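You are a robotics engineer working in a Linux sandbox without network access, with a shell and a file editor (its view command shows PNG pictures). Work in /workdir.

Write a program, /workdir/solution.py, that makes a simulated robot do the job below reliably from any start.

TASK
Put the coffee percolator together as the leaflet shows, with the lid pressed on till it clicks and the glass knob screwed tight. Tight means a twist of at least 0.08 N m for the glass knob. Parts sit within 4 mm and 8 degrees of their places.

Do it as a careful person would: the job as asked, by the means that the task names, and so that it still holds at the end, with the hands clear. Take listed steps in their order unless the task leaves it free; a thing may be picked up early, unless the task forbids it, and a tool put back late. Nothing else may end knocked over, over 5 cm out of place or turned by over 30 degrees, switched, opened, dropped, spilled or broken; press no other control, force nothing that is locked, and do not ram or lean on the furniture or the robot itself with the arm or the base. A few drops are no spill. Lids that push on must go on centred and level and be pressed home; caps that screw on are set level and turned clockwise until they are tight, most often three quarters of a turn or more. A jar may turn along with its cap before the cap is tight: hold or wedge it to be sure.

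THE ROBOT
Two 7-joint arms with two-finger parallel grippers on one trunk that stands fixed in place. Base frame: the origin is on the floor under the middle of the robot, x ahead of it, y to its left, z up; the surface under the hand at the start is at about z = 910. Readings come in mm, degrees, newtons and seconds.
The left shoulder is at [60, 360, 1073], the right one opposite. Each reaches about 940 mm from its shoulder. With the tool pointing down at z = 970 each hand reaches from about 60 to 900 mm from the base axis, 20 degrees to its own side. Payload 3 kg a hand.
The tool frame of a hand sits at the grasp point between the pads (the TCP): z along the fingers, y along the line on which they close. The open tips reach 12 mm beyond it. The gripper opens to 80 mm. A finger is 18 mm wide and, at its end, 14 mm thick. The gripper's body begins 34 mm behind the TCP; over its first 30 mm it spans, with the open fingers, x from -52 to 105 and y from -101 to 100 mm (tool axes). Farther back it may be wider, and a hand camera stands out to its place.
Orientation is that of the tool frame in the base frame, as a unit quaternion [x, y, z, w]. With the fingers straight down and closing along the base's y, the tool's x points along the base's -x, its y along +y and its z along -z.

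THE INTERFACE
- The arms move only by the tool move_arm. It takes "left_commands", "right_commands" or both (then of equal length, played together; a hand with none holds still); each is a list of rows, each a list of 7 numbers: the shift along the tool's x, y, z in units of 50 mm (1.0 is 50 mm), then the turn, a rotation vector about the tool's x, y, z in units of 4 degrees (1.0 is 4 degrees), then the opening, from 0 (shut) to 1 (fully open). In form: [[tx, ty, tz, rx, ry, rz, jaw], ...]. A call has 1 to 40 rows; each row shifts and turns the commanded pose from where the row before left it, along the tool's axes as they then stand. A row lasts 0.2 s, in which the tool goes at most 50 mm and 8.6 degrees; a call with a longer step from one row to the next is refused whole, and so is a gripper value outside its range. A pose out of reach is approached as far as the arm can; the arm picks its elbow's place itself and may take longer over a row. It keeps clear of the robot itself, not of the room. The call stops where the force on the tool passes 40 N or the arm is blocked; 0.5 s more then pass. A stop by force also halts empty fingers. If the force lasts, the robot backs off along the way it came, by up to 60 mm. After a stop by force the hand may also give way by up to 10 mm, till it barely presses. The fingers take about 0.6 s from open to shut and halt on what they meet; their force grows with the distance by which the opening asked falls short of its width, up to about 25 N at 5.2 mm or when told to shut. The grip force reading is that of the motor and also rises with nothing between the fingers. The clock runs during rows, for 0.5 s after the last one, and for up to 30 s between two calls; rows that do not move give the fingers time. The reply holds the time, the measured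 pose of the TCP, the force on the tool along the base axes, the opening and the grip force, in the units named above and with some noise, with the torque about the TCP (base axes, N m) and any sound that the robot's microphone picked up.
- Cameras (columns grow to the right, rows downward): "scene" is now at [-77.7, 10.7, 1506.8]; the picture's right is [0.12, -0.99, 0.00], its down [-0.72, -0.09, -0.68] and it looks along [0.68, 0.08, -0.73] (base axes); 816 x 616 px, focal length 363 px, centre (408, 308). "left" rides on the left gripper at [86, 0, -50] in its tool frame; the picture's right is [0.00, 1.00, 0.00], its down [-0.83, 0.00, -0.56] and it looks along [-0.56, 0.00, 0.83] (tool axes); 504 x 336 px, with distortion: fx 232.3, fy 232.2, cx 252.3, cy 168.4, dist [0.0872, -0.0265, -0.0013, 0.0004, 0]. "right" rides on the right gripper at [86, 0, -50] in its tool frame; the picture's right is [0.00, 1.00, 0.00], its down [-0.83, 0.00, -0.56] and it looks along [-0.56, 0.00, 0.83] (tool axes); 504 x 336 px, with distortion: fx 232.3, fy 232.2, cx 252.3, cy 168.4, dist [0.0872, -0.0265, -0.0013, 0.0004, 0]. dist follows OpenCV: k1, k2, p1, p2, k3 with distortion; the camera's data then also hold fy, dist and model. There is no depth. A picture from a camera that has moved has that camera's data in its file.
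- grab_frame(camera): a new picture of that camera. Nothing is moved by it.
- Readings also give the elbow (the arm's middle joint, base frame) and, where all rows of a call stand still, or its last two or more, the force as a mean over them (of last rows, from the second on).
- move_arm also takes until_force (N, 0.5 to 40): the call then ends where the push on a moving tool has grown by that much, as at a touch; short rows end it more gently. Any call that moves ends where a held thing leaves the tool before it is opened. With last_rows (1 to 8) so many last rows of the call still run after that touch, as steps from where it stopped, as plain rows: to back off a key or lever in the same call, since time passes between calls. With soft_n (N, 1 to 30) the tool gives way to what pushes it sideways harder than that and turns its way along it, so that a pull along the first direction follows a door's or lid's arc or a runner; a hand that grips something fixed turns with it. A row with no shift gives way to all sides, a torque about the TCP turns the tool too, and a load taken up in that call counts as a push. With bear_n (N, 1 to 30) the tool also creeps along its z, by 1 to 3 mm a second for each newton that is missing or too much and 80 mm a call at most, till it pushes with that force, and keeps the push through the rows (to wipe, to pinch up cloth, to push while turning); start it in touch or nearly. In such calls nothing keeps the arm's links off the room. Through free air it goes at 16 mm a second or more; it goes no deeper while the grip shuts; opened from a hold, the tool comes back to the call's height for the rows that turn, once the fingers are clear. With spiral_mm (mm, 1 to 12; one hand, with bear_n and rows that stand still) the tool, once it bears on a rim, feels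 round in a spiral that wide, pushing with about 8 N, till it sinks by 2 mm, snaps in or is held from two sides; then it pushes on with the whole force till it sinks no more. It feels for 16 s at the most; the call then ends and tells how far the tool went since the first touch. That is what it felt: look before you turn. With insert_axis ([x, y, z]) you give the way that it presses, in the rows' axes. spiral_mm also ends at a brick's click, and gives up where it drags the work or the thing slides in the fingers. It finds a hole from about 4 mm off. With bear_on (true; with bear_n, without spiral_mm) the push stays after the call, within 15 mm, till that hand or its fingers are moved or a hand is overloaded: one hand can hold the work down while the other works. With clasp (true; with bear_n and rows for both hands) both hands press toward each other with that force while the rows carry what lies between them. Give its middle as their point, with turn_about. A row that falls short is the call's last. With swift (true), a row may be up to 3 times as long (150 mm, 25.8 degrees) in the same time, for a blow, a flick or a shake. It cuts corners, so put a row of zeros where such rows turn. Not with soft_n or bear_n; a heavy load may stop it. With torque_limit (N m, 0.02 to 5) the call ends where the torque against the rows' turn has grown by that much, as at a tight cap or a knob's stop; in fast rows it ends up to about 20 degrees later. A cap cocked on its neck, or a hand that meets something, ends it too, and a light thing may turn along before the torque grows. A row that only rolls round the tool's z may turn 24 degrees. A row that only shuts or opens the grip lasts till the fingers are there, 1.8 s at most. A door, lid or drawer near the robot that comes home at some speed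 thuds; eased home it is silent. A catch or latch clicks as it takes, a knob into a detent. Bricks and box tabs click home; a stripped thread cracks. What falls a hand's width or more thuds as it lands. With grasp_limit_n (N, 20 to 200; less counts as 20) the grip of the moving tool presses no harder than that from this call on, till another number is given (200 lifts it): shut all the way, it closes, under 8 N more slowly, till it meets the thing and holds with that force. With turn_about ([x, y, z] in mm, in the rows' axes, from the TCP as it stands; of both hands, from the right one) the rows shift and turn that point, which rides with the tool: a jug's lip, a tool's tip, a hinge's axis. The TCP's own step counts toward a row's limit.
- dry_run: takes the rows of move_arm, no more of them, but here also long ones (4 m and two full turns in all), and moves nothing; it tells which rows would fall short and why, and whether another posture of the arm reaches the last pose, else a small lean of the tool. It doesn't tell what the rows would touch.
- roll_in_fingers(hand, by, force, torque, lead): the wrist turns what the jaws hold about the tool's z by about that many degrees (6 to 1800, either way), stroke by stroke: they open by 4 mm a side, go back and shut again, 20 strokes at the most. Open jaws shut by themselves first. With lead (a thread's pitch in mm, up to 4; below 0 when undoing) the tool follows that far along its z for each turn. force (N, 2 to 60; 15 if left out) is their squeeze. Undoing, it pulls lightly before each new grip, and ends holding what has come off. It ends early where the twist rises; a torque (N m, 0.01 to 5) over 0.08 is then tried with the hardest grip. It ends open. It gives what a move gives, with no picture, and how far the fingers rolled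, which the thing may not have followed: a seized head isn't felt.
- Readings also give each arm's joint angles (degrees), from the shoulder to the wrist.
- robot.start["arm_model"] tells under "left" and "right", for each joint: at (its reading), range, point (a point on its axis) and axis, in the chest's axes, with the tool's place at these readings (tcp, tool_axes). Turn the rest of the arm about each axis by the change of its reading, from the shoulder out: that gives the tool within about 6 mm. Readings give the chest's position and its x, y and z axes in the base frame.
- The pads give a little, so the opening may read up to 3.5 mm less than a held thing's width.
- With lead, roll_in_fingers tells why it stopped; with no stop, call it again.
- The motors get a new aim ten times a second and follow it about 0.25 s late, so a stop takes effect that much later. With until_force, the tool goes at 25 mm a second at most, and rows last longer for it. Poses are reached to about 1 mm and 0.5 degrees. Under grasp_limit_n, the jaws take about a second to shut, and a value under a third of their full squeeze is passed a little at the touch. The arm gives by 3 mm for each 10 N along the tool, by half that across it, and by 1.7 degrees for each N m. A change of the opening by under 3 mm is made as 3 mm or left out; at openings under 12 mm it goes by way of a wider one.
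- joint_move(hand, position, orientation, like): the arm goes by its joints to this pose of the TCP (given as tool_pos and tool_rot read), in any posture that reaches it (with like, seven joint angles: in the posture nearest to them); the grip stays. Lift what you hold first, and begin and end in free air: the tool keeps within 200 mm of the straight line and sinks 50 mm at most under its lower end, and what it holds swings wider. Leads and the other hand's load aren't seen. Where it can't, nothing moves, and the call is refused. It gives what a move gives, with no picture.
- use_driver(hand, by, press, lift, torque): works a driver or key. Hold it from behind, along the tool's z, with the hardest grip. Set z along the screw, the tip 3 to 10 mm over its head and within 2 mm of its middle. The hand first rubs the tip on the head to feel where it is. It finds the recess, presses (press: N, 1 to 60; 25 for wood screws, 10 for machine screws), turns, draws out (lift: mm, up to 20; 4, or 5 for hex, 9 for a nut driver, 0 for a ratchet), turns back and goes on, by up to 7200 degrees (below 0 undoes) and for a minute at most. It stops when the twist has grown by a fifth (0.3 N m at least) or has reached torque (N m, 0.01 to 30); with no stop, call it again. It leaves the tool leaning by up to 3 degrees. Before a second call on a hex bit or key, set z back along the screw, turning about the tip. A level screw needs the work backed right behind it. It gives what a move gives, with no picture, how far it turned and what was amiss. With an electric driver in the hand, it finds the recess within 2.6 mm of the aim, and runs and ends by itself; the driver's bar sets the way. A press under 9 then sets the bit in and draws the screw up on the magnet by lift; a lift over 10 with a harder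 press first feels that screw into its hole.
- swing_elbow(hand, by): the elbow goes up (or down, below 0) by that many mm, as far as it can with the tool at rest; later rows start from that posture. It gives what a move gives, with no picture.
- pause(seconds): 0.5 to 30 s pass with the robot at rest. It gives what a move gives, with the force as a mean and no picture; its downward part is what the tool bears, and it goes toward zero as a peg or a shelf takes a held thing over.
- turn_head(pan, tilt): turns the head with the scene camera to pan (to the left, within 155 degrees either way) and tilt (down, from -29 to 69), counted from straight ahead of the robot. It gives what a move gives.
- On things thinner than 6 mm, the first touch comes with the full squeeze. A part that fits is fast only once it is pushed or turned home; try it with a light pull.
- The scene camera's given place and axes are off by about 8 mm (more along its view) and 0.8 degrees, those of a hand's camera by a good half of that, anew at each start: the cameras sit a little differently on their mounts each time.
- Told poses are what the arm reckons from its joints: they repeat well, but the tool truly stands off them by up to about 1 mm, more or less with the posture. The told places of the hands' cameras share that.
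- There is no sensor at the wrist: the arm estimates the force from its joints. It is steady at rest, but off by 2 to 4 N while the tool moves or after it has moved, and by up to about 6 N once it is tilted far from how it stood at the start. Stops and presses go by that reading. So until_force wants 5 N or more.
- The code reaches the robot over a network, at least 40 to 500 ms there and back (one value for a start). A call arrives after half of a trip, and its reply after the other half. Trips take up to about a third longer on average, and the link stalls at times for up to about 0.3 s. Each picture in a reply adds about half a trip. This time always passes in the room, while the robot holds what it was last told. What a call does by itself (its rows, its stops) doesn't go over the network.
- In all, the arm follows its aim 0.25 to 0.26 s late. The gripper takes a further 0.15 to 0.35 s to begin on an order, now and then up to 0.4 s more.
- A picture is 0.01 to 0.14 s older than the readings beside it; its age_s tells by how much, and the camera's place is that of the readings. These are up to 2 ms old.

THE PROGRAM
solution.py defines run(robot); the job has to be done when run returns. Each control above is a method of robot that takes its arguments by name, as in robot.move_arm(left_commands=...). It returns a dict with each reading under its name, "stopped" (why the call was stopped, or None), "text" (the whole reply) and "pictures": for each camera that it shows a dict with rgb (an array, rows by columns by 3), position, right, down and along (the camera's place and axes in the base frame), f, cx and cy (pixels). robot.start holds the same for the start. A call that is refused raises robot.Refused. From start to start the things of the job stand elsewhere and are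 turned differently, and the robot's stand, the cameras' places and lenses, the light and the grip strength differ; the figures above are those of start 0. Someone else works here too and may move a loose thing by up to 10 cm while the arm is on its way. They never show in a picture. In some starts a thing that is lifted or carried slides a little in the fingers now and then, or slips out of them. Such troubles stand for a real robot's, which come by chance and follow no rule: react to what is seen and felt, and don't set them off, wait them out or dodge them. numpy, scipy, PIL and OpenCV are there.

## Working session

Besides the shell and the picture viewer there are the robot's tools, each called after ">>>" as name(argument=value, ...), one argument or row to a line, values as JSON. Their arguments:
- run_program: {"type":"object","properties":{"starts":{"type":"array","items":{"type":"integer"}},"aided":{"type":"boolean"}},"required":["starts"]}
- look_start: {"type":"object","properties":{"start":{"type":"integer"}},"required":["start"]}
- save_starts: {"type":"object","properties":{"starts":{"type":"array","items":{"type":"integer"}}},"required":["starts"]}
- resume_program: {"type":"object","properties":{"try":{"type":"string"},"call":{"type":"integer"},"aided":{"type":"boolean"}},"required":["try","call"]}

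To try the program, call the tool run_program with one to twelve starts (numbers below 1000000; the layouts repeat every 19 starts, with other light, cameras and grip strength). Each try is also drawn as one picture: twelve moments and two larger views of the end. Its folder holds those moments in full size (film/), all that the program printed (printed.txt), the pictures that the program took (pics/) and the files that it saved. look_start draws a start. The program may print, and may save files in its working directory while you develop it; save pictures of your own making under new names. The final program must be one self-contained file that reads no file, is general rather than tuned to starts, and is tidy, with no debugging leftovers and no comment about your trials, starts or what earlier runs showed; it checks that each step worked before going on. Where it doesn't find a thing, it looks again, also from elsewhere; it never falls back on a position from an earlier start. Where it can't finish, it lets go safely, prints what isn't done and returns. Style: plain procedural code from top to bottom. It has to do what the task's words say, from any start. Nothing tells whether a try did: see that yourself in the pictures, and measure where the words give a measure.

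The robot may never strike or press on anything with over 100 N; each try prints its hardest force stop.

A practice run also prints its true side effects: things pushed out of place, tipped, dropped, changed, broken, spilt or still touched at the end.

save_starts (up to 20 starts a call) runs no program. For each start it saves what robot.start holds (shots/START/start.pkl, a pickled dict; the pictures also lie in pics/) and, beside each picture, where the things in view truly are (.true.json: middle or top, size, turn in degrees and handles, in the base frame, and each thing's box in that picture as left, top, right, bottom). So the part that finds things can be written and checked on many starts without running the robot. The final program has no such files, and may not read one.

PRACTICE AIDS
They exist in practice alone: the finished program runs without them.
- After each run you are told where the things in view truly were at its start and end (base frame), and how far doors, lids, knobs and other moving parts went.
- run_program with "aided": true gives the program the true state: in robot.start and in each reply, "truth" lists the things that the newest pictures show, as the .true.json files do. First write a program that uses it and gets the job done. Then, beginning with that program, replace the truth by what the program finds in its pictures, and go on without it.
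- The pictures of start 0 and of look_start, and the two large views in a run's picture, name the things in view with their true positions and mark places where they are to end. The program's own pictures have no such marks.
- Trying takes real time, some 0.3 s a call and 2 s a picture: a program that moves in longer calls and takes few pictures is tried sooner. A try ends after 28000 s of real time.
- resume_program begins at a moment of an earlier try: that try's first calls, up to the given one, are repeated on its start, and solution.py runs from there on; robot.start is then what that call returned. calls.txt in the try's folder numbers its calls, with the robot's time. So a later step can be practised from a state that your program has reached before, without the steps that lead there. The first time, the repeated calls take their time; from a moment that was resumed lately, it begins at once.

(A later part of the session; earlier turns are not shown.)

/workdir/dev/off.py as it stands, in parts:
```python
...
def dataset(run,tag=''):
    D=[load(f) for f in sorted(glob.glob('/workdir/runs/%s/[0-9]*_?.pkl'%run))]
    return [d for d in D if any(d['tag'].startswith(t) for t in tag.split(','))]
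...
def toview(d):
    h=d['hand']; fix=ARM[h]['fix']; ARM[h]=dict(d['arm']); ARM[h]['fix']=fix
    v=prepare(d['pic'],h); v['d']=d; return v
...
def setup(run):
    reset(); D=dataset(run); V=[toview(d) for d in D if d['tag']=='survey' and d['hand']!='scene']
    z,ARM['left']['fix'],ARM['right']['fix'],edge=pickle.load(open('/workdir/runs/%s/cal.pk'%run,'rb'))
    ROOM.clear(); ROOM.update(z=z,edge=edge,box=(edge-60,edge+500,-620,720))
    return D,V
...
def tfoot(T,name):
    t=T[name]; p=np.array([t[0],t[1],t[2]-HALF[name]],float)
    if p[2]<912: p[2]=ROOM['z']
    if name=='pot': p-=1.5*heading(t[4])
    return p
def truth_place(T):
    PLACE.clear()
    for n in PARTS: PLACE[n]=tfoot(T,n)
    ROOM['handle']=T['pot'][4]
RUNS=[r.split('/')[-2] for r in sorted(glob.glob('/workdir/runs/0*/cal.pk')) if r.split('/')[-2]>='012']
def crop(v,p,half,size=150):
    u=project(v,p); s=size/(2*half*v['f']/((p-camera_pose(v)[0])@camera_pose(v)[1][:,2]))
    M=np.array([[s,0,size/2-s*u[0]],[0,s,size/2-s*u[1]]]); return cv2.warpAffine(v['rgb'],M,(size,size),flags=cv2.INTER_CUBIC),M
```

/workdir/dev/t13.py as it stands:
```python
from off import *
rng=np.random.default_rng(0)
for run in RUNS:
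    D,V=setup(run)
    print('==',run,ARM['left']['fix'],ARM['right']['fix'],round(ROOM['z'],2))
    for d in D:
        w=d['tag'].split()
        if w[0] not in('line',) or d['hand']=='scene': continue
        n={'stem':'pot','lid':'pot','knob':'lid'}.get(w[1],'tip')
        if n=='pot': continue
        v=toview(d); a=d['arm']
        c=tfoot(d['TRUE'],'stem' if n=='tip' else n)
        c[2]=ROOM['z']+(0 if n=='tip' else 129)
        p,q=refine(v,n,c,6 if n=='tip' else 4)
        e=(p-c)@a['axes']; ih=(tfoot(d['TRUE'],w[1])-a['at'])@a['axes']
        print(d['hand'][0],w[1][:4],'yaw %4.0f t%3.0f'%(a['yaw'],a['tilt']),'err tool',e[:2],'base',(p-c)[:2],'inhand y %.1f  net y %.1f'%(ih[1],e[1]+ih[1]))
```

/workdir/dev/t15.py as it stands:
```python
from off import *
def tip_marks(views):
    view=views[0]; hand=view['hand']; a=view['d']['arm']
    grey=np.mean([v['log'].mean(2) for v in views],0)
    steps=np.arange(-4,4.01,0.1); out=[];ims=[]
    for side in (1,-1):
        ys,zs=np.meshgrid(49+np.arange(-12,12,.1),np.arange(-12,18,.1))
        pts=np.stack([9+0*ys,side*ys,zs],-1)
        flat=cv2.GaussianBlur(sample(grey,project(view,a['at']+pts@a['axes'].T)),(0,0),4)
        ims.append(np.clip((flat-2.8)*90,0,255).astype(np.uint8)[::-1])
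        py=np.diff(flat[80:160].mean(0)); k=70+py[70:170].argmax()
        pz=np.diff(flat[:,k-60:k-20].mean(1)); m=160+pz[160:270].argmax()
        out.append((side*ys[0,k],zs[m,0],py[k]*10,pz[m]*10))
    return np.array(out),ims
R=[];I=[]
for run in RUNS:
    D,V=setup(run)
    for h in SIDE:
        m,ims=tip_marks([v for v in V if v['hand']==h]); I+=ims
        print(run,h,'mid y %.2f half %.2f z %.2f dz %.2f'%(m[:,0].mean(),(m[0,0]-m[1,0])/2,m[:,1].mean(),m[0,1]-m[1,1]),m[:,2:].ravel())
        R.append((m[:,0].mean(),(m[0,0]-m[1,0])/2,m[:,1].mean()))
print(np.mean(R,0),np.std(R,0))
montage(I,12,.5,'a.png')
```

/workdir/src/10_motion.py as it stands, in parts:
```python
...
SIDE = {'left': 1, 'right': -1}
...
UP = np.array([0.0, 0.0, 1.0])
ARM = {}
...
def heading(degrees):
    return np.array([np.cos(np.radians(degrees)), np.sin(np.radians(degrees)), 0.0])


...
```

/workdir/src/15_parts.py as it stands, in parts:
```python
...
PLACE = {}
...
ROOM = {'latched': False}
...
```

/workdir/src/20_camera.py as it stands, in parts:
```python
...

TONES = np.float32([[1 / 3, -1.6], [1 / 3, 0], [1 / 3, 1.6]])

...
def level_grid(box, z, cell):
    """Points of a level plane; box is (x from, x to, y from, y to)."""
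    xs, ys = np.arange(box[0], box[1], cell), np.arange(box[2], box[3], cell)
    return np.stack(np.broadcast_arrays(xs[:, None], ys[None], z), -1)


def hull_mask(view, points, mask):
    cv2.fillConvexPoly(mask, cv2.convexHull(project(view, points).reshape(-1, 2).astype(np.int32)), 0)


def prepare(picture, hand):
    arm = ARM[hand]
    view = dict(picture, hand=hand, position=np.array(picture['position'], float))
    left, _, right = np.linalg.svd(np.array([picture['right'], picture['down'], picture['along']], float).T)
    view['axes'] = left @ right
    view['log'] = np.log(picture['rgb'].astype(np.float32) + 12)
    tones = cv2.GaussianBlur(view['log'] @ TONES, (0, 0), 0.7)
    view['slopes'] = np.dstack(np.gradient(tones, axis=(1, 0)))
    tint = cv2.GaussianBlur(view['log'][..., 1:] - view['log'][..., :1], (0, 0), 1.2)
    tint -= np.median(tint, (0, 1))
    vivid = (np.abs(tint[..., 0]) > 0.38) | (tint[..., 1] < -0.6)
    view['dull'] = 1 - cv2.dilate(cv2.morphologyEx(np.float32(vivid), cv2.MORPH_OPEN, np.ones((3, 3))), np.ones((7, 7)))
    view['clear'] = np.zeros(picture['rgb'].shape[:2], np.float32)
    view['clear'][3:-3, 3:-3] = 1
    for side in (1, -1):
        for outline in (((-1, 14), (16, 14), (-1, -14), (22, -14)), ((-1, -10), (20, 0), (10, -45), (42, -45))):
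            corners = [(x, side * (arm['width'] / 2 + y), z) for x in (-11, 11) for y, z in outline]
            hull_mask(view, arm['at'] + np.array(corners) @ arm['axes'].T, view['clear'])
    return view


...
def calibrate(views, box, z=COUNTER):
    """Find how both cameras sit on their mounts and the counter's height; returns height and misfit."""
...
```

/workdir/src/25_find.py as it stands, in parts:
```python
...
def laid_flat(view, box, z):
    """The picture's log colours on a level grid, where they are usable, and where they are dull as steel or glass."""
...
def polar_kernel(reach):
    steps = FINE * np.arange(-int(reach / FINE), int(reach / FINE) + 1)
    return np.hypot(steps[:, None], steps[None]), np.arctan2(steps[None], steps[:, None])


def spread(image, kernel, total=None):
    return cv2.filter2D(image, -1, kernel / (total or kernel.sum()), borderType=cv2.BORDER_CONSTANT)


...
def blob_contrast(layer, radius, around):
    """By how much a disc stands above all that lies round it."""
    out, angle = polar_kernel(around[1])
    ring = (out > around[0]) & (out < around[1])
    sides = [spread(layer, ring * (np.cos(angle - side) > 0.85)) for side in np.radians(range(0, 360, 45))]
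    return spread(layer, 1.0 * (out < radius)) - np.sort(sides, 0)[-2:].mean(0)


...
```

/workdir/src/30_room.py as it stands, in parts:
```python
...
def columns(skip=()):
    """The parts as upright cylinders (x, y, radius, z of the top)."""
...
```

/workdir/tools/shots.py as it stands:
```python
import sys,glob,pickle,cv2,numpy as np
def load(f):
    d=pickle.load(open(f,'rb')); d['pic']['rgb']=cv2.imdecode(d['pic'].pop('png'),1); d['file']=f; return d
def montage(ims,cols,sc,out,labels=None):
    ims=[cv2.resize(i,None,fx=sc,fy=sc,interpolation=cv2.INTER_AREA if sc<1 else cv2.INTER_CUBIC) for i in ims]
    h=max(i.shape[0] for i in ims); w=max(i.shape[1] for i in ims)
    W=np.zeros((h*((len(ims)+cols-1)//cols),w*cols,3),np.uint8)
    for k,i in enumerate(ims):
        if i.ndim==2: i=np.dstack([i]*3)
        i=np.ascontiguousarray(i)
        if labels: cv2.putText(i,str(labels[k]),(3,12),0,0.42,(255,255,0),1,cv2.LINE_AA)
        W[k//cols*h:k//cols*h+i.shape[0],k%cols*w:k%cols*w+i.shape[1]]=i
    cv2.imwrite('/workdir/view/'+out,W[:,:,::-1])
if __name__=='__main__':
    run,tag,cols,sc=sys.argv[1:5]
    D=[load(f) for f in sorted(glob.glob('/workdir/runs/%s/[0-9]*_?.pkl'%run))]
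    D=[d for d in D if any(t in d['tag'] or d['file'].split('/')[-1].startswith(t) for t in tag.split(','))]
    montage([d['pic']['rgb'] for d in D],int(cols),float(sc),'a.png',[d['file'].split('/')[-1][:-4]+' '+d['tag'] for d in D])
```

```bash
cd /workdir && python - <<'E'
import re
p='src/20_camera.py'; s=open(p).read()
s=s.replace("""    view = dict(picture, hand=hand, position=np.array(picture['position'], float))
    left, _, right = np.linalg.svd(np.array([picture['right'], picture['down'], picture['along']], float).T)
    view['axes'] = left @ right
""","""    left, _, right = np.linalg.svd(np.array([picture['right'], picture['down'], picture['along']], float).T)
    view = dict(picture, hand=hand, axes=left @ right, position=arm['at'] - left @ right @ TCP_IN_CAMERA)
""")
s=s.replace("TONES = np.float32","TCP_IN_CAMERA = np.array([0.0, 43.0, 89.7])\nTONES = np.float32")
open(p,'w').write(s)
E
cd dev && cat > recal.py <<'E'
from off import *
for run in RUNS:
    D,V=setup(run)
    for h in SIDE: ARM[h]['fix']=np.zeros(6)
    t=time.time(); z,mis,n=calibrate(V,ROOM['box'])
    print(run,round(z,2),round(mis,3),n,ARM['left']['fix'],ARM['right']['fix'],round(time.time()-t,1))
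    pickle.dump((z,ARM['left']['fix'],ARM['right']['fix'],ROOM['edge']),open('/workdir/runs/%s/cal.pk'%run,'wb'))
E
grep -h "^cal" ../runs/01[234]*/log.txt | cut -c1-60; python recal.py && python t15.py | cut -c1-70 && python t13.py | grep -v ==
```

```text
cal 432.0 909.5027389606994 0.18711357094923642 14707 [-0.16
cal 592.0 909.5980214190446 0.21888684867178654 13527 [ 0.91
cal 488.0 909.8932429012041 0.17957185712288037 16077 [ 3.24
cal 580.0 909.5427342832782 0.24007536535123108 14885 [ 6.85
cal 584.0 909.9481061545525 0.19217454496299524 15147 [ 1.98
cal 588.0 909.5149928590628 0.21138367056596508 13585 [ 2.51
cal 584.0 909.8532610411482 0.17679080444497686 15733 [-2.76
cal 592.0 909.7453340859397 0.22949357398579195 13427 [ 0.75
cal 588.0 909.6929674725268 0.1867174781459653 14819 [ 6.83 
cal 584.0 909.5040918744604 0.18758161635417991 15233 [ 2.09
cal 588.0 909.6399112800772 0.2205243862149473 13567 [ 2.48 
cal 492.0 909.6157446832578 0.20725378119280435 16269 [ 0.95
cal 584.0 909.5583990278138 0.14410097584709547 15751 [  2.1
cal 536.0 909.7497145953196 0.19644359007986623 14693 [ 0.68
012_start3 909.91 0.195 14679 [-0.1  -0.39  1.65 -0.11  0.49 -0.66] [ 1.22 -4.27  2.26 -0.5   0.2   0.3 ] 6.2
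012_start8 909.9 0.254 13393 [ 0.85  4.35  2.43 -0.7   0.24  0.32] [-1.51  0.58 -2.61 -0.27  0.09  0.32] 5.8
013_start1 910.01 0.142 16229 [ 3.2  -1.31 -4.16  0.13 -0.02 -0.14] [-4.65  4.32 -0.02 -0.07 -0.21  0.26] 5.9
013_start14 909.53 0.228 14797 [ 6.92 -1.09  4.52 -0.22 -0.02  0.41] [ 5.5  -4.9  -0.31 -0.3   0.21  0.13] 5.7
013_start15 910.38 0.215 15157 [ 1.99  1.23 -3.89 -0.1   0.17 -0.24] [ 2.95  2.76  5.39  0.15  0.01 -0.2 ] 5.6
013_start16 909.33 0.169 13659 [ 2.39  1.7  -1.87 -0.26 -0.5  -0.32] [-3.75  1.17 -0.95 -0.42 -0.09  0.3 ] 5.5
013_start2 910.0 0.231 15609 [-3.   -4.63 -0.77  0.08  0.56  0.3 ] [ -0.94  -1.08 -11.95   0.17   0.26   0.15] 5.9
013_start8 910.07 0.244 13497 [ 1.04  4.4   1.35 -0.7   0.2   0.38] [-0.91  0.45 -2.85 -0.3   0.01  0.31] 5.7
014_start14 910.05 0.24 14793 [ 7.4  -1.75  3.61 -0.37 -0.12  0.43] [ 5.7  -4.83 -0.94 -0.33  0.19  0.11] 5.6
014_start15 910.32 0.2 15267 [ 1.96  0.91 -4.17 -0.13  0.16 -0.22] [ 2.82  2.75  5.16  0.16  0.01 -0.15] 5.7
014_start16 909.83 0.196 13597 [ 2.52  2.18 -2.14 -0.23 -0.51 -0.34] [-3.93  1.82 -1.57 -0.35 -0.07  0.32] 5.8
014_start20 909.94 0.191 16309 [ 0.98 -2.37 -1.4   0.26 -0.02  0.13] [-0.66 -0.28 -2.48  0.06 -0.05  0.06] 6.0
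014_start23 910.44 0.165 15667 [  2.25  -3.19 -11.55   0.04   0.17   0.31] [ 2.18  2.27 -0.35  0.43 -0.45  0.64] 6.0
014_start25 910.31 0.165 14787 [ 0.47  0.36  0.06 -0.2  -0.06  0.2 ] [-0.68 -2.63  2.89 -0.15  0.26  0.14] 5.6
012_start3 left mid y 0.25 half 49.35 z 9.35 dz 0.10 [0.92 0.5  1.02 0
012_start3 right mid y 0.45 half 48.95 z 9.05 dz 0.10 [0.96 0.51 0.94 
012_start8 left mid y 0.00 half 48.80 z 8.90 dz -0.20 [0.87 0.11 0.94 
012_start8 right mid y -0.25 half 49.05 z 9.40 dz 0.00 [1.03 0.58 1.01
013_start1 left mid y 0.35 half 49.15 z 8.70 dz -0.20 [0.99 0.14 1.07 
013_start1 right mid y 0.50 half 48.90 z 8.70 dz 0.20 [1.12 0.53 1.11 
013_start14 left mid y 0.60 half 49.00 z 9.65 dz -0.10 [0.9  0.43 0.99
013_start14 right mid y 0.70 half 49.10 z 10.10 dz 0.00 [1.05 0.62 1. 
013_start15 left mid y 0.45 half 48.85 z 8.65 dz -0.10 [0.79 0.41 0.87
013_start15 right mid y 0.85 half 49.35 z 9.00 dz 0.20 [0.94 0.29 0.93
013_start16 left mid y 0.40 half 49.20 z 9.25 dz -0.30 [0.86 0.33 0.93
013_start16 right mid y 0.55 half 48.95 z 9.80 dz 0.00 [0.8  0.37 0.8 
013_start2 left mid y 0.15 half 49.05 z 9.15 dz -0.10 [0.91 0.35 0.98 
013_start2 right mid y 0.55 half 49.35 z 9.20 dz 0.20 [1.03 0.5  1.02 
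013_start8 left mid y 0.10 half 49.20 z 8.40 dz -0.40 [0.86 0.12 0.94 
013_start8 right mid y 0.25 half 49.15 z 9.40 dz 0.20 [1.03 0.57 1.01 
014_start14 left mid y 0.85 half 49.65 z 9.80 dz 0.00 [0.89 0.43 0.99 
014_start14 right mid y 0.85 half 49.25 z 9.70 dz 0.20 [1.05 0.64 1.  
014_start15 left mid y 0.40 half 49.10 z 8.85 dz 0.10 [0.79 0.4  0.87 
014_start15 right mid y 0.60 half 49.40 z 9.00 dz 0.00 [0.95 0.29 0.93
014_start16 left mid y 0.60 half 49.10 z 8.60 dz -0.20 [0.86 0.33 0.92
014_start16 right mid y 0.40 half 48.90 z 8.95 dz 0.10 [0.81 0.37 0.8 
014_start20 left mid y 0.40 half 49.10 z 9.30 dz -0.20 [0.84 0.31 0.89
014_start20 right mid y 0.55 half 48.95 z 8.80 dz 0.20 [0.86 0.47 0.85
014_start23 left mid y 0.55 half 49.25 z 9.00 dz -0.20 [0.87 0.36 0.94
014_start23 right mid y 0.45 half 49.15 z 8.40 dz -0.20 [1.14 0.55 1.0
014_start25 left mid y 0.30 half 48.80 z 8.25 dz 0.10 [0.88 0.3  0.93 
014_start25 right mid y 0.45 half 48.75 z 8.65 dz 0.30 [0.84 0.52 0.84
[ 0.44 49.1   9.07] [0.24 0.21 0.46]
l spri yaw -182 t  0 err tool [0.88 0.09] base [ 0.88 -0.12] inhand y 0.1  net y 0.2
l bask yaw -182 t -0 err tool [0.89 0.34] base [ 0.88 -0.38] inhand y 0.3  net y 0.6
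r plat yaw  182 t -0 err tool [-0.37 -0.14] base [-0.38  0.12] inhand y 0.2  net y 0.0
r knob yaw  182 t  0 err tool [-0.37 -0.26] base [-0.38  0.25] inhand y 0.7  net y 0.4
l spri yaw -174 t-12 err tool [ 0.27 -0.22] base [0.25 0.25] inhand y 0.0  net y -0.2
l spri yaw -175 t-12 err tool [ 0.42 -0.59] base [0.38 0.62] inhand y -0.3  net y -0.8
l bask yaw -175 t-12 err tool [-0.58 -0.43] base [-0.62  0.38] inhand y -0.5  net y -0.9
l plat yaw -175 t-12 err tool [-0.87  0.17] base [-0.88 -0.25] inhand y 0.2  net y 0.4
r knob yaw  180 t-24 err tool [-0.   -0.12] base [0.   0.12] inhand y -0.4  net y -0.5
l spri yaw -178 t-12 err tool [0. 0.] base [0. 0.] inhand y -0.3  net y -0.3
l bask yaw -178 t  0 err tool [-0.13  0.12] base [-0.12 -0.12] inhand y 0.2  net y 0.3
r plat yaw  184 t -0 err tool [-0.25 -0.02] base [-0.25  0.  ] inhand y 0.7  net y 0.7
r knob yaw  184 t  0 err tool [-0.29  0.48] base [-0.25 -0.5 ] inhand y -0.1  net y 0.4
r spri yaw  171 t-12 err tool [0.03 1.01] base [-0.12 -1.  ] inhand y -0.6  net y 0.4
r bask yaw  171 t-24 err tool [0.61 1.04] base [ 0.5  -1.12] inhand y -0.8  net y 0.2
r plat yaw  171 t-12 err tool [ 0.06 -0.39] base [0.12 0.38] inhand y 0.1  net y -0.3
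r knob yaw  186 t-12 err tool [0.09 1.52] base [ 0.25 -1.5 ] inhand y -1.0  net y 0.5
l spri yaw -164 t -0 err tool [-1.43 -0.  ] base [-1.38 -0.38] inhand y 0.1  net y 0.1
l bask yaw -164 t  0 err tool [-1.49  0.23] base [-1.38 -0.62] inhand y -0.4  net y -0.2
l plat yaw -164 t  0 err tool [-0.22 -0.58] base [-0.38  0.5 ] inhand y 0.0  net y -0.6
l knob yaw -164 t-24 err tool [-0.89  0.25] base [-0.88 -0.5 ] inhand y 0.4  net y 0.6
l spri yaw -177 t  0 err tool [0.37 0.02] base [0.38 0.  ] inhand y 0.1  net y 0.1
l bask yaw -177 t  0 err tool [0.12 0.01] base [0.12 0.  ] inhand y -0.2  net y -0.1
r plat yaw  183 t -0 err tool [ 0.51 -0.22] base [0.5  0.25] inhand y 0.3  net y 0.1
r knob yaw  183 t  0 err tool [0.86 0.42] base [ 0.88 -0.38] inhand y -0.2  net y 0.3
r spri yaw  166 t -0 err tool [-0.27  1.49] base [-0.62 -1.38] inhand y 0.1  net y 1.6
r bask yaw  166 t-24 err tool [0.   1.03] base [-0.25 -1.  ] inhand y 0.0  net y 1.1
r plat yaw  166 t -0 err tool [-0.    1.03] base [-0.25 -1.  ] inhand y 0.1  net y 1.2
r knob yaw  166 t-12 err tool [0.53 0.64] base [ 0.38 -0.75] inhand y -0.2  net y 0.4
l spri yaw -156 t -0 err tool [-0.19  0.74] base [ 0.12 -0.75] inhand y -0.6  net y 0.2
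l bask yaw -156 t  0 err tool [-0.03  0.67] base [ 0.25 -0.62] inhand y -0.2  net y 0.4
l plat yaw -156 t-12 err tool [-0.02  0.67] base [ 0.25 -0.62] inhand y 0.4  net y 1.0
l knob yaw -156 t -0 err tool [0.26 0.66] base [ 0.5 -0.5] inhand y -0.4  net y 0.2
l spri yaw -178 t-12 err tool [0.11 0.38] base [ 0.12 -0.38] inhand y -0.0  net y 0.3
l bask yaw -178 t  0 err tool [0.36 0.39] base [ 0.38 -0.38] inhand y -0.3  net y 0.1
r plat yaw  184 t -0 err tool [-0.47 -0.41] base [-0.5   0.38] inhand y 0.9  net y 0.5
r knob yaw  184 t -0 err tool [-0.27  0.23] base [-0.25 -0.25] inhand y 0.6  net y 0.8
l spri yaw -169 t -0 err tool [0.35 0.83] base [ 0.5  -0.75] inhand y -0.0  net y 0.8
l bask yaw -169 t -0 err tool [0.89 0.67] base [ 1.  -0.5] inhand y -0.3  net y 0.4
l plat yaw -169 t -0 err tool [0.64 0.63] base [ 0.75 -0.5 ] inhand y 0.2  net y 0.8
r knob yaw  201 t-24 err tool [-0.78  0.48] base [-0.62 -0.75] inhand y 0.4  net y 0.8
l spri yaw -182 t-12 err tool [-1.21  0.54] base [-1.25 -0.5 ] inhand y -0.6  net y -0.1
l bask yaw -182 t-12 err tool [-1.04  1.66] base [-1.12 -1.62] inhand y -1.4  net y 0.3
r plat yaw  175 t -0 err tool [-0.88 -0.05] base [-0.88  0.12] inhand y -0.0  net y -0.1
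r knob yaw  175 t -0 err tool [-0.36  0.16] base [-0.38 -0.12] inhand y 0.3  net y 0.4
```

```bash
cd /workdir/dev && cat > t18.py <<'E'
from off import *
exec(open('t15.py').read().split('R=[]')[0].split('\n',1)[1])
for dx,dy in ((0,0),(-.5,-.5),(-2,0),(2,0)):
  R=[]
  for run in RUNS[::3]:
    D,V=setup(run)
    for v in V: v['cx']+=dx; v['cy']+=dy
    z,mis,n=calibrate(V,ROOM['box'])
    for h in SIDE:
        m,ims=tip_marks([v for v in V if v['hand']==h]); R.append((m[:,0].mean(),(m[0,0]-m[1,0])/2,m[:,1].mean(),z,mis))
  print(dx,dy,np.mean(R,0).round(3),np.std(R,0))
print([(d['pic']['cx'],d['pic']['cy'],d['pic']['f'],d['pic']['dist'].tolist()) for run in RUNS[::4] for d in dataset(run)[:1]])
E
python t18.py
```

```text
0 0 [  0.47  49.17   9.18 910.04   0.2 ] [0.16 0.15 0.44 0.32 0.02]
-0.5 -0.5 [ -0.2   49.41   9.79 910.03   0.2 ] [0.14 0.15 0.44 0.3  0.03]
-2 0 [ -2.21  49.19   9.22 910.05   0.27] [0.22 0.19 0.72 0.37 0.02]
2 0 [  3.23  49.19   9.15 910.04   0.32] [0.24 0.18 0.42 0.3  0.03]
[(252.3, 168.4, 232.3, [0.0872, -0.0265, -0.0013, 0.0004, 0.0]), (252.3, 168.4, 232.3, [0.0872, -0.0265, -0.0013, 0.0004, 0.0]), (252.3, 168.4, 232.3, [0.0872, -0.0265, -0.0013, 0.0004, 0.0]), (252.3, 168.4, 232.3, [0.0872, -0.0265, -0.0013, 0.0004, 0.0])]
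```

```bash
cd /workdir && python - <<'E'
p='src/20_camera.py'; s=open(p).read()
s=s.replace("""position=arm['at'] - left @ right @ TCP_IN_CAMERA)
""","""position=arm['at'] - left @ right @ TCP_IN_CAMERA,
                cx=picture['cx'] - 0.5, cy=picture['cy'] - 0.5)
""")
open(p,'w').write(s)
E
cd dev; python recal.py >/dev/null; python t15.py | tail -1; python t12.py | tail -32;  python t13.py | grep -v == | awk '{s+=$NF;q+=$NF*$NF;n++} END{print s/n, sqrt(q/n-s*s/n/n)}'
```

```text
[-0.24 49.34  9.7 ] [0.22 0.2  0.44]
012_start3 067_l.pkl line spring pot [2.17 1.7  0.  ] 0.41
012_start3 089_l.pkl line basket pot [1.99 1.55 0.  ] 0.41
012_start3 118_r.pkl placed plate pot [-1.06  1.94  0.  ] 0.46
012_start8 058_l.pkl spot spring spring [1.67 1.47 0.  ] 0.25
012_start8 067_l.pkl spot spring spring [1.87 1.02 0.  ] 0.25
013_start16 046_r.pkl line stem pot [ 2.99 -0.72  0.  ] 0.47
013_start2 121_r.pkl spot lid lid [ 0.04 -2.3   0.  ] 0.5
013_start2 134_l.pkl spot lid lid [-1.68  1.26  0.  ] 0.39
013_start2 136_l.pkl spot lid lid [-1.35  1.68  0.  ] 0.41
014_start15 118_l.pkl line basket pot [1.92 0.57 0.  ] 0.41
014_start15 174_l.pkl line lid pot [1.65 1.36 0.  ] 0.31
014_start16 046_r.pkl line stem pot [ 2.16 -0.74  0.  ] 0.47
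014_start20 116_r.pkl placed plate pot [-1.67  1.24  0.  ] 0.45
basket hi  n 11 bias [-0.44 -0.1 ] sd [0.62 0.41] q [0.4  0.41 0.45 0.5 ]
basket in  n 11 bias [-0.26 -0.18] sd [0.53 0.44] q [0.46 0.46 0.49 0.51]
basket lo  n 11 bias [-0.28 -0.31] sd [0.71 0.57] q [0.39 0.42 0.49 0.56]
knob hi    n 11 bias [-0.63 -0.2 ] sd [0.58 0.58] q [0.26 0.27 0.29 0.38]
knob lo    n 11 bias [-0.32 -0.44] sd [0.44 0.44] q [0.25 0.25 0.26 0.31]
lid hi     n 15 bias [-0.57 -0.35] sd [0.52 0.58] q [0.37 0.38 0.41 0.48]
lid in     n 55 bias [-0.52 -0.19] sd [0.49 0.5 ] q [0.23 0.26 0.39 0.45]
lid lo     n 14 bias [-0.93 -0.26] sd [0.51 0.49] q [0.38 0.39 0.44 0.5 ]
plate hi   n 12 bias [-0.69 -0.16] sd [0.5  0.34] q [0.35 0.4  0.41 0.46]
plate in   n 11 bias [-0.11 -0.5 ] sd [0.43 0.48] q [0.45 0.51 0.54 0.56]
plate lo   n 12 bias [-0.54 -0.11] sd [0.36 0.36] q [0.31 0.35 0.44 0.48]
pot        n106 bias [-0.15 -0.56] sd [0.91 0.6 ] q [0.28 0.37 0.44 0.5 ]
pot hi     n  8 bias [-0.17 -0.31] sd [0.36 0.42] q [0.45 0.46 0.48 0.5 ]
pot lo     n  4 bias [-0.09  0.2 ] sd [0.12 0.5 ] q [0.4  0.41 0.43 0.46]
spring hi  n 22 bias [0.25 0.82] sd [0.97 0.8 ] q [0.22 0.25 0.27 0.32]
spring lo  n 22 bias [0.14 0.23] sd [0.52 0.61] q [0.22 0.24 0.27 0.36]
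stem hi    n 17 bias [-0.49  0.04] sd [0.67 0.65] q [0.2  0.28 0.33 0.38]
stem lo    n 17 bias [-0.46  0.14] sd [0.42 0.45] q [0.3  0.3  0.37 0.4 ]
tip        n 70 bias [-0.34 -0.22] sd [0.64 0.51] q [0.27 0.34 0.52 0.65]
-0.228889 0.475919
```

```bash
cd /workdir && sed -i "s/cx=picture\['cx'\] - 0.5, cy=picture\['cy'\] - 0.5/cx=picture['cx'] - 0.4, cy=picture['cy'] - 0.4/" src/20_camera.py && cd dev && python recal.py >/dev/null; cat > t19.py <<'E'
from off import *
ims=[];lab=[]
for run in RUNS:
    if run in('012_start8','013_start14','013_start15','013_start16'): continue
    D,V=setup(run)
    c=tfoot(V[-1]['d']['TRUE'],'spring')
    row=[crop(v,c+8*UP,30,90)[0] for v in V]
    cl=[d for d in D if d['tag']=='spot spring'][-2:]
    row+=[crop(toview(d),tfoot(d['TRUE'],'spring')+8*UP,30,90)[0] for d in cl]
    row+=[np.zeros((90,90,3),np.uint8)]*(16-len(row))
    ims+=row; lab+=[run[9:]]+['']*15
montage(ims,16,1,'a.png',lab)
E
python t19.py; cat ../tools/tab2.py; python ../tools/tab2.py
```

```text
import json,pickle,sys,numpy as np
names=['percolator pot','pump stem','basket spring','coffee basket','spreader plate','percolator lid','glass knob','percolator leaflet']
for s in range(19):
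    d={}
    for c in ['scene','left','right']:
        for t in json.load(open(f'shots/{s}/pics/000_{c}.true.json'))['things']:
            d.setdefault(t['name'],t)
    out='%2d '%s
    for n in names:
        t=d.get(n)
        if t:
            x,y=t['centre'][:2]; dl=np.hypot(x-60,y-360); dr=np.hypot(x-60,y+360)
            out+='%s(%d,%d%s|%d/%d) '%(n.split()[-1][:3],x,y,(',%d'%t['yaw'] if 'pot' in n else ''),dl,dr) if 'leaf' not in n else 'L(%d,%d,%d)'%(x,y,t['yaw'])
    print(out)Traceback (most recent call last):
  File "/workdir/dev/../tools/tab2.py", line 6, in <module>
    for t in json.load(open(f'shots/{s}/pics/000_{c}.true.json'))['things']:
                       ~~~~^^^^^^^^^^^^^^^^^^^^^^^^^^^^^^^^^^^^^
FileNotFoundError: [Errno 2] No such file or directory: 'shots/0/pics/000_scene.true.json'
```

View /workdir/view/a.png

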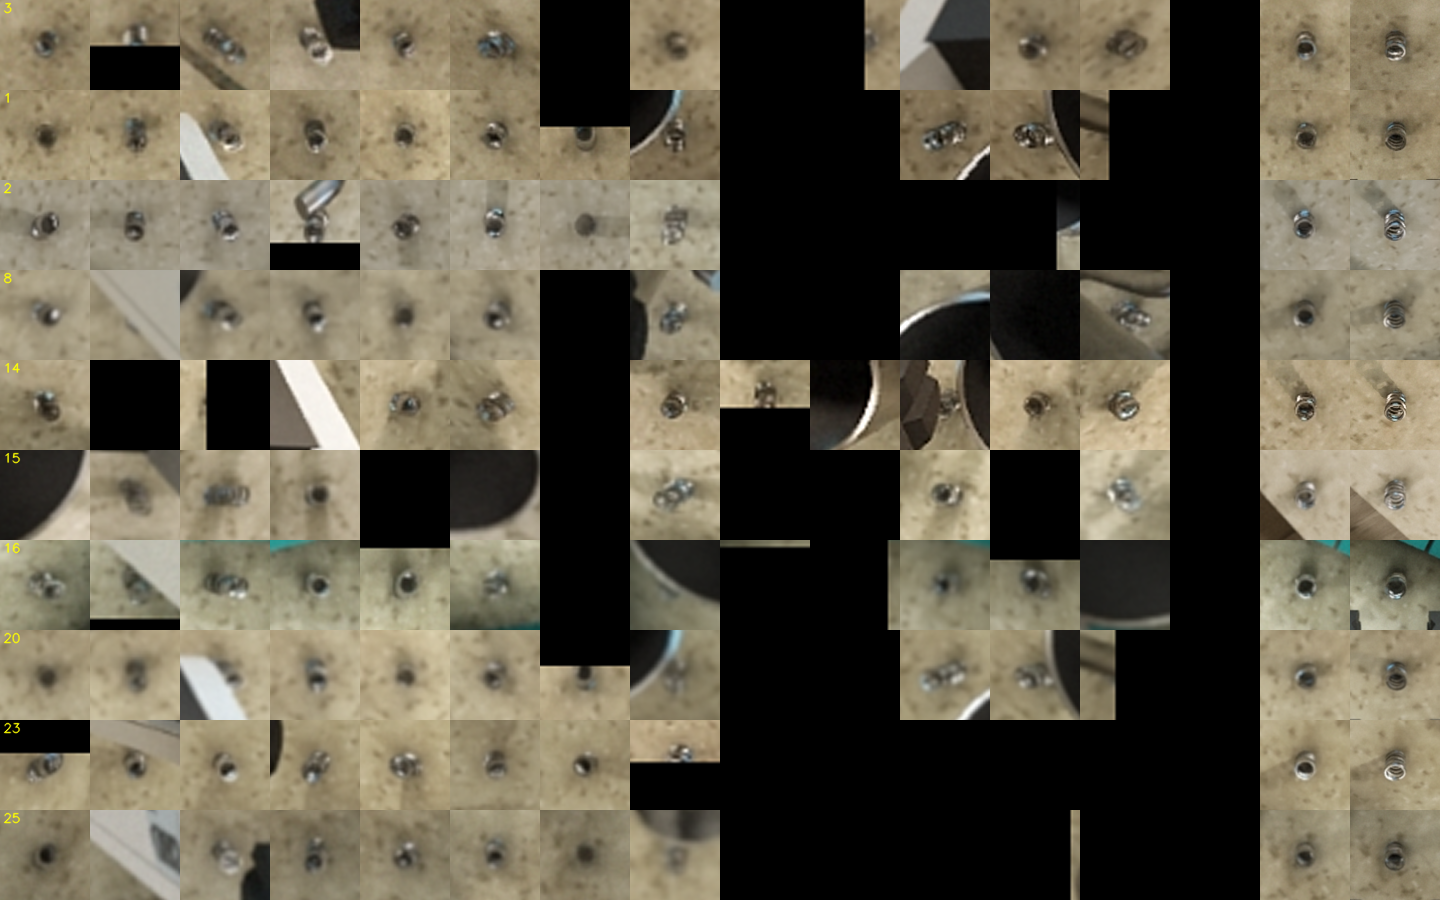

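```bash
cd /workdir && python tools/tab2.py; cd dev; cat > t20.py <<'E'
from off import *
def hide(view,skip):
    clear=view['clear'].copy()
    ring=np.array([heading(a) for a in range(0,360,20)])
    for x,y,r,top in columns(skip):
        hull_mask(view,np.vstack([[x,y,z]+r*ring for z in (ROOM['z'],top)]),clear)
    return dict(view,clear=clear)
def feats(view,box,z):
    flat,usable,dull=laid_flat(view,box,z+9)
    grey=flat.mean(2)
    base=cv2.medianBlur(np.uint8(np.clip(grey*45,0,255)),25)/np.float32(45)
    disc=1.0*(polar_kernel(30)[0]<11)
    seen=1.0*(spread(usable,disc)>0.97); ok=seen*(spread(dull,disc)>0.85)
    dev=np.minimum(np.abs(grey-base),0.5)
    a=cv2.dilate(blob_contrast(-grey,3.5,(8,13)),np.ones((3,3)))/0.6
    b=blob_contrast(dev,7,(14,24))/0.25
    g=cv2.GaussianBlur(grey,(0,0),.6); e=np.minimum(np.hypot(*np.gradient(g)),0.2)
    c=blob_contrast(e,7,(14,24))/0.08
    bright=np.clip((base-np.median(base[usable>0]) +0.7)/0.3,0,1) if usable.any() else 0
    return [np.clip(f,0,1)*ok for f in (a,b,c,np.minimum(a,b),(a+b+c)/3,np.minimum(b,c))],seen
for run in RUNS:
    D,V=setup(run); T=V[-1]['d']['TRUE']; truth_place(T); c=PLACE['spring']
    box=(ROOM['edge']-20,ROOM['edge']+420,-450,600)
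    S=0;N=0
    for v in V:
        f,s=feats(hide(v,['spring']),box,ROOM['z']); S=S+np.array(f); N=N+s
    g=level_grid(box,0,FINE); near=np.hypot(g[...,0]-c[0],g[...,1]-c[1])
    out=''
    for f in S:
        sc=f/np.maximum(N,2.8); t=sc[near<5].max(); fl=sc*(near>20); k=np.unravel_index(fl.argmax(),fl.shape)
        out+=' | %.2f %.2f (%3d,%4d)'%(t,fl.max(),g[k][0]-ROOM['edge'],g[k][1])
    print(run[4:].ljust(8),int(N[near<2].max()),out)
E
time python t20.py
```

```text
 0 pot(608,112,-87|601/723) ste(489,153|476/668) spr(600,417|543/946) bas(558,308|500/833) pla(465,24|526/558) lid(631,-68|713/641) kno(526,-175|709/501) L(580,684,-87)
 1 pot(650,43,-17|669/714) ste(721,225|674/882) spr(612,194|576/782) bas(589,293|533/840) pla(693,-185|835/656) lid(620,-354|907/560) kno(573,-150|723/554) 
 2 pot(765,178,-90|728/886) ste(800,462|746/1106) spr(687,301|629/911) bas(685,407|626/989) pla(709,-5|744/739) lid(744,-164|861/711) kno(812,7|830/836) 
 3 pot(634,-4,-102|679/675) ste(544,162|522/711) spr(498,75|522/617) bas(566,296|510/828) pla(489,-53|595/527) lid(615,-227|807/570) kno(486,-338|817/426) 
 4 pot(785,83,-90|776/849) ste(821,246|769/972) spr(782,344|722/1008) bas(677,318|618/916) pla(658,45|675/722) lid(775,-253|941/722) kno(731,-133|832/708) L(740,648,-91)
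 5 pot(615,116,-90|606/731) ste(496,243|451/744) spr(614,-44|685/637) bas(668,319|609/911) pla(502,-37|594/547) lid(610,-171|764/581) kno(499,131|495/658) 
 6 pot(716,-52,-93|774/724) ste(762,120|741/850) spr(661,286|605/882) bas(643,199|604/807) pla(591,-104|705/589) lid(730,-334|964/670) kno(768,-235|924/718) L(659,607,-90)
 7 pot(633,160,145|606/773) ste(711,424|654/1019) spr(667,11|700/711) bas(563,464|513/965) pla(565,-5|623/617) lid(688,-161|815/658) kno(554,-175|728/527) 
 8 pot(754,47,6|761/804) ste(658,221|613/833) spr(732,154|702/846) bas(778,229|729/928) pla(779,-101|854/764) lid(767,-266|944/713) kno(658,-243|849/609) L(736,534,-92)
 9 pot(671,87,-77|669/757) ste(592,244|544/804) spr(537,-74|644/556) bas(523,91|535/646) pla(624,-90|721/625) lid(659,-211|827/617) kno(565,-290|823/509) 
10 pot(621,132,177|605/746) ste(570,409|512/922) spr(730,-49|784/738) bas(640,280|585/863) pla(563,13|611/626) lid(601,-249|814/552) kno(640,0|682/682) 
11 pot(613,135,-178|597/742) ste(647,434|591/987) spr(688,236|640/865) bas(590,317|531/859) pla(591,11|635/647) lid(635,-126|752/620) kno(539,-224|755/497) 
12 pot(774,118,-90|753/859) ste(763,329|703/984) spr(788,251|736/950) bas(689,438|633/1016) pla(645,169|615/788) lid(783,-64|838/781) kno(702,-188|844/664) 
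13 pot(637,219,-84|593/817) ste(661,385|601/957) spr(531,295|475/806) bas(544,430|489/926) pla(573,2|625/627) lid(552,-124|690/545) kno(517,81|535/635) 
14 pot(792,-80,-95|854/783) ste(677,337|617/930) spr(700,7|730/737) bas(665,195|627/821) pla(668,-118|773/654) lid(755,-303|960/697) kno(692,104|681/784) 
15 pot(757,144,-92|729/860) ste(785,308|726/985) spr(899,77|885/945) bas(803,442|747/1093) pla(753,-46|803/760) lid(724,-256|905/672) kno(632,47|652/702) 
16 pot(715,-41,-171|768/728) ste(676,95|670/765) spr(834,70|826/885) bas(728,225|681/887) pla(708,-201|857/667) lid(736,-380|1002/676) kno(738,-286|936/682) 
17 pot(737,111,-87|721/824) ste(616,130|601/741) spr(650,2|690/692) bas(693,313|634/923) pla(757,-98|834/744) lid(708,-248|888/657) kno(582,-271|818/529) 
18 pot(620,110,-102|613/731) ste(483,127|482/645) spr(510,244|464/753) bas(634,310|576/882) pla(515,-68|624/540) lid(511,-183|705/484) kno(630,-326|891/571) 
start3   6  | 0.50 0.33 (310, 397) | 0.99 0.63 (392, 316) | 0.95 0.80 (395, 318) | 0.50 0.29 (388, 318) | 0.86 0.50 (389, 318) | 0.94 0.63 (392, 316)
start8   7  | 0.54 0.46 (223, 519) | 0.82 0.66 (379, 319) | 0.81 0.75 (385, 318) | 0.54 0.37 (377, 321) | 0.75 0.53 (380, 319) | 0.78 0.65 (380, 319)
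start1   6  | 0.81 0.46 (115, 573) | 1.00 0.59 (386, 318) | 1.00 0.71 (388, 318) | 0.81 0.35 (116, 570) | 0.98 0.44 (383, 318) | 1.00 0.59 (386, 318)
start14  6  | 0.63 0.62 (389, 319) | 1.00 1.00 (389, 318) | 0.99 0.98 (392, 318) | 0.63 0.62 (389, 319) | 0.92 0.93 (391, 318) | 0.98 0.98 (392, 318)
start15  5  | 0.54 0.51 (376, 204) | 0.83 0.66 (385, 415) | 0.81 0.70 (388, 414) | 0.54 0.48 (376, 204) | 0.71 0.56 (376, 205) | 0.71 0.63 (388, 415)
start16  7  | 0.42 0.44 (254, 555) | 0.68 0.44 (383, 267) | 0.81 0.63 (  5,-258) | 0.37 0.30 (217, 478) | 0.60 0.40 (218, 478) | 0.60 0.44 (385, 267)
start2   6  | 0.78 0.55 (379,-406) | 0.97 0.88 (385, 463) | 0.91 0.88 (386, 463) | 0.78 0.48 (374, 252) | 0.91 0.71 (385, 463) | 0.91 0.85 (386, 463)
start8   6  | 0.55 0.49 (370,  99) | 0.80 0.68 (380, 319) | 0.85 0.74 (382, 318) | 0.55 0.39 (377, 319) | 0.77 0.56 (380, 318) | 0.80 0.67 (380, 318)
start14  6  | 0.69 0.65 (382, 319) | 0.99 1.00 (382, 318) | 0.99 0.99 (383, 318) | 0.69 0.65 (382, 319) | 0.92 0.94 (383, 318) | 0.96 0.99 (383, 318)
start15  5  | 0.61 0.53 (376, 204) | 0.85 0.64 (385, 415) | 0.81 0.67 (388, 414) | 0.61 0.48 (376, 204) | 0.75 0.58 (376, 204) | 0.73 0.62 (388, 415)
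start16  7  | 0.45 0.45 (254, 555) | 0.73 0.45 (218, 480) | 0.80 0.61 (  2, 177) | 0.39 0.32 (217, 478) | 0.65 0.41 (218, 478) | 0.60 0.44 (383, 268)
start20  6  | 0.75 0.40 (110, 571) | 1.00 0.53 ( -5, 381) | 0.91 0.64 (385, 316) | 0.75 0.34 (112, 570) | 0.94 0.41 (194, 588) | 0.91 0.51 (383, 315)
start23  6  | 0.77 0.47 (374, 156) | 0.97 0.61 (389, 366) | 1.00 0.70 (392, 366) | 0.77 0.37 (376, 154) | 0.97 0.49 (386, 367) | 0.97 0.61 (389, 366)
start25  6  | 0.74 0.32 (185, 510) | 0.83 0.48 (391, 264) | 0.83 0.58 (391, 267) | 0.74 0.23 (148, 571) | 0.83 0.30 (185, 510) | 0.83 0.46 (389, 265)
real	0m53.579s
user	0m53.845s
sys	0m0.280s
```

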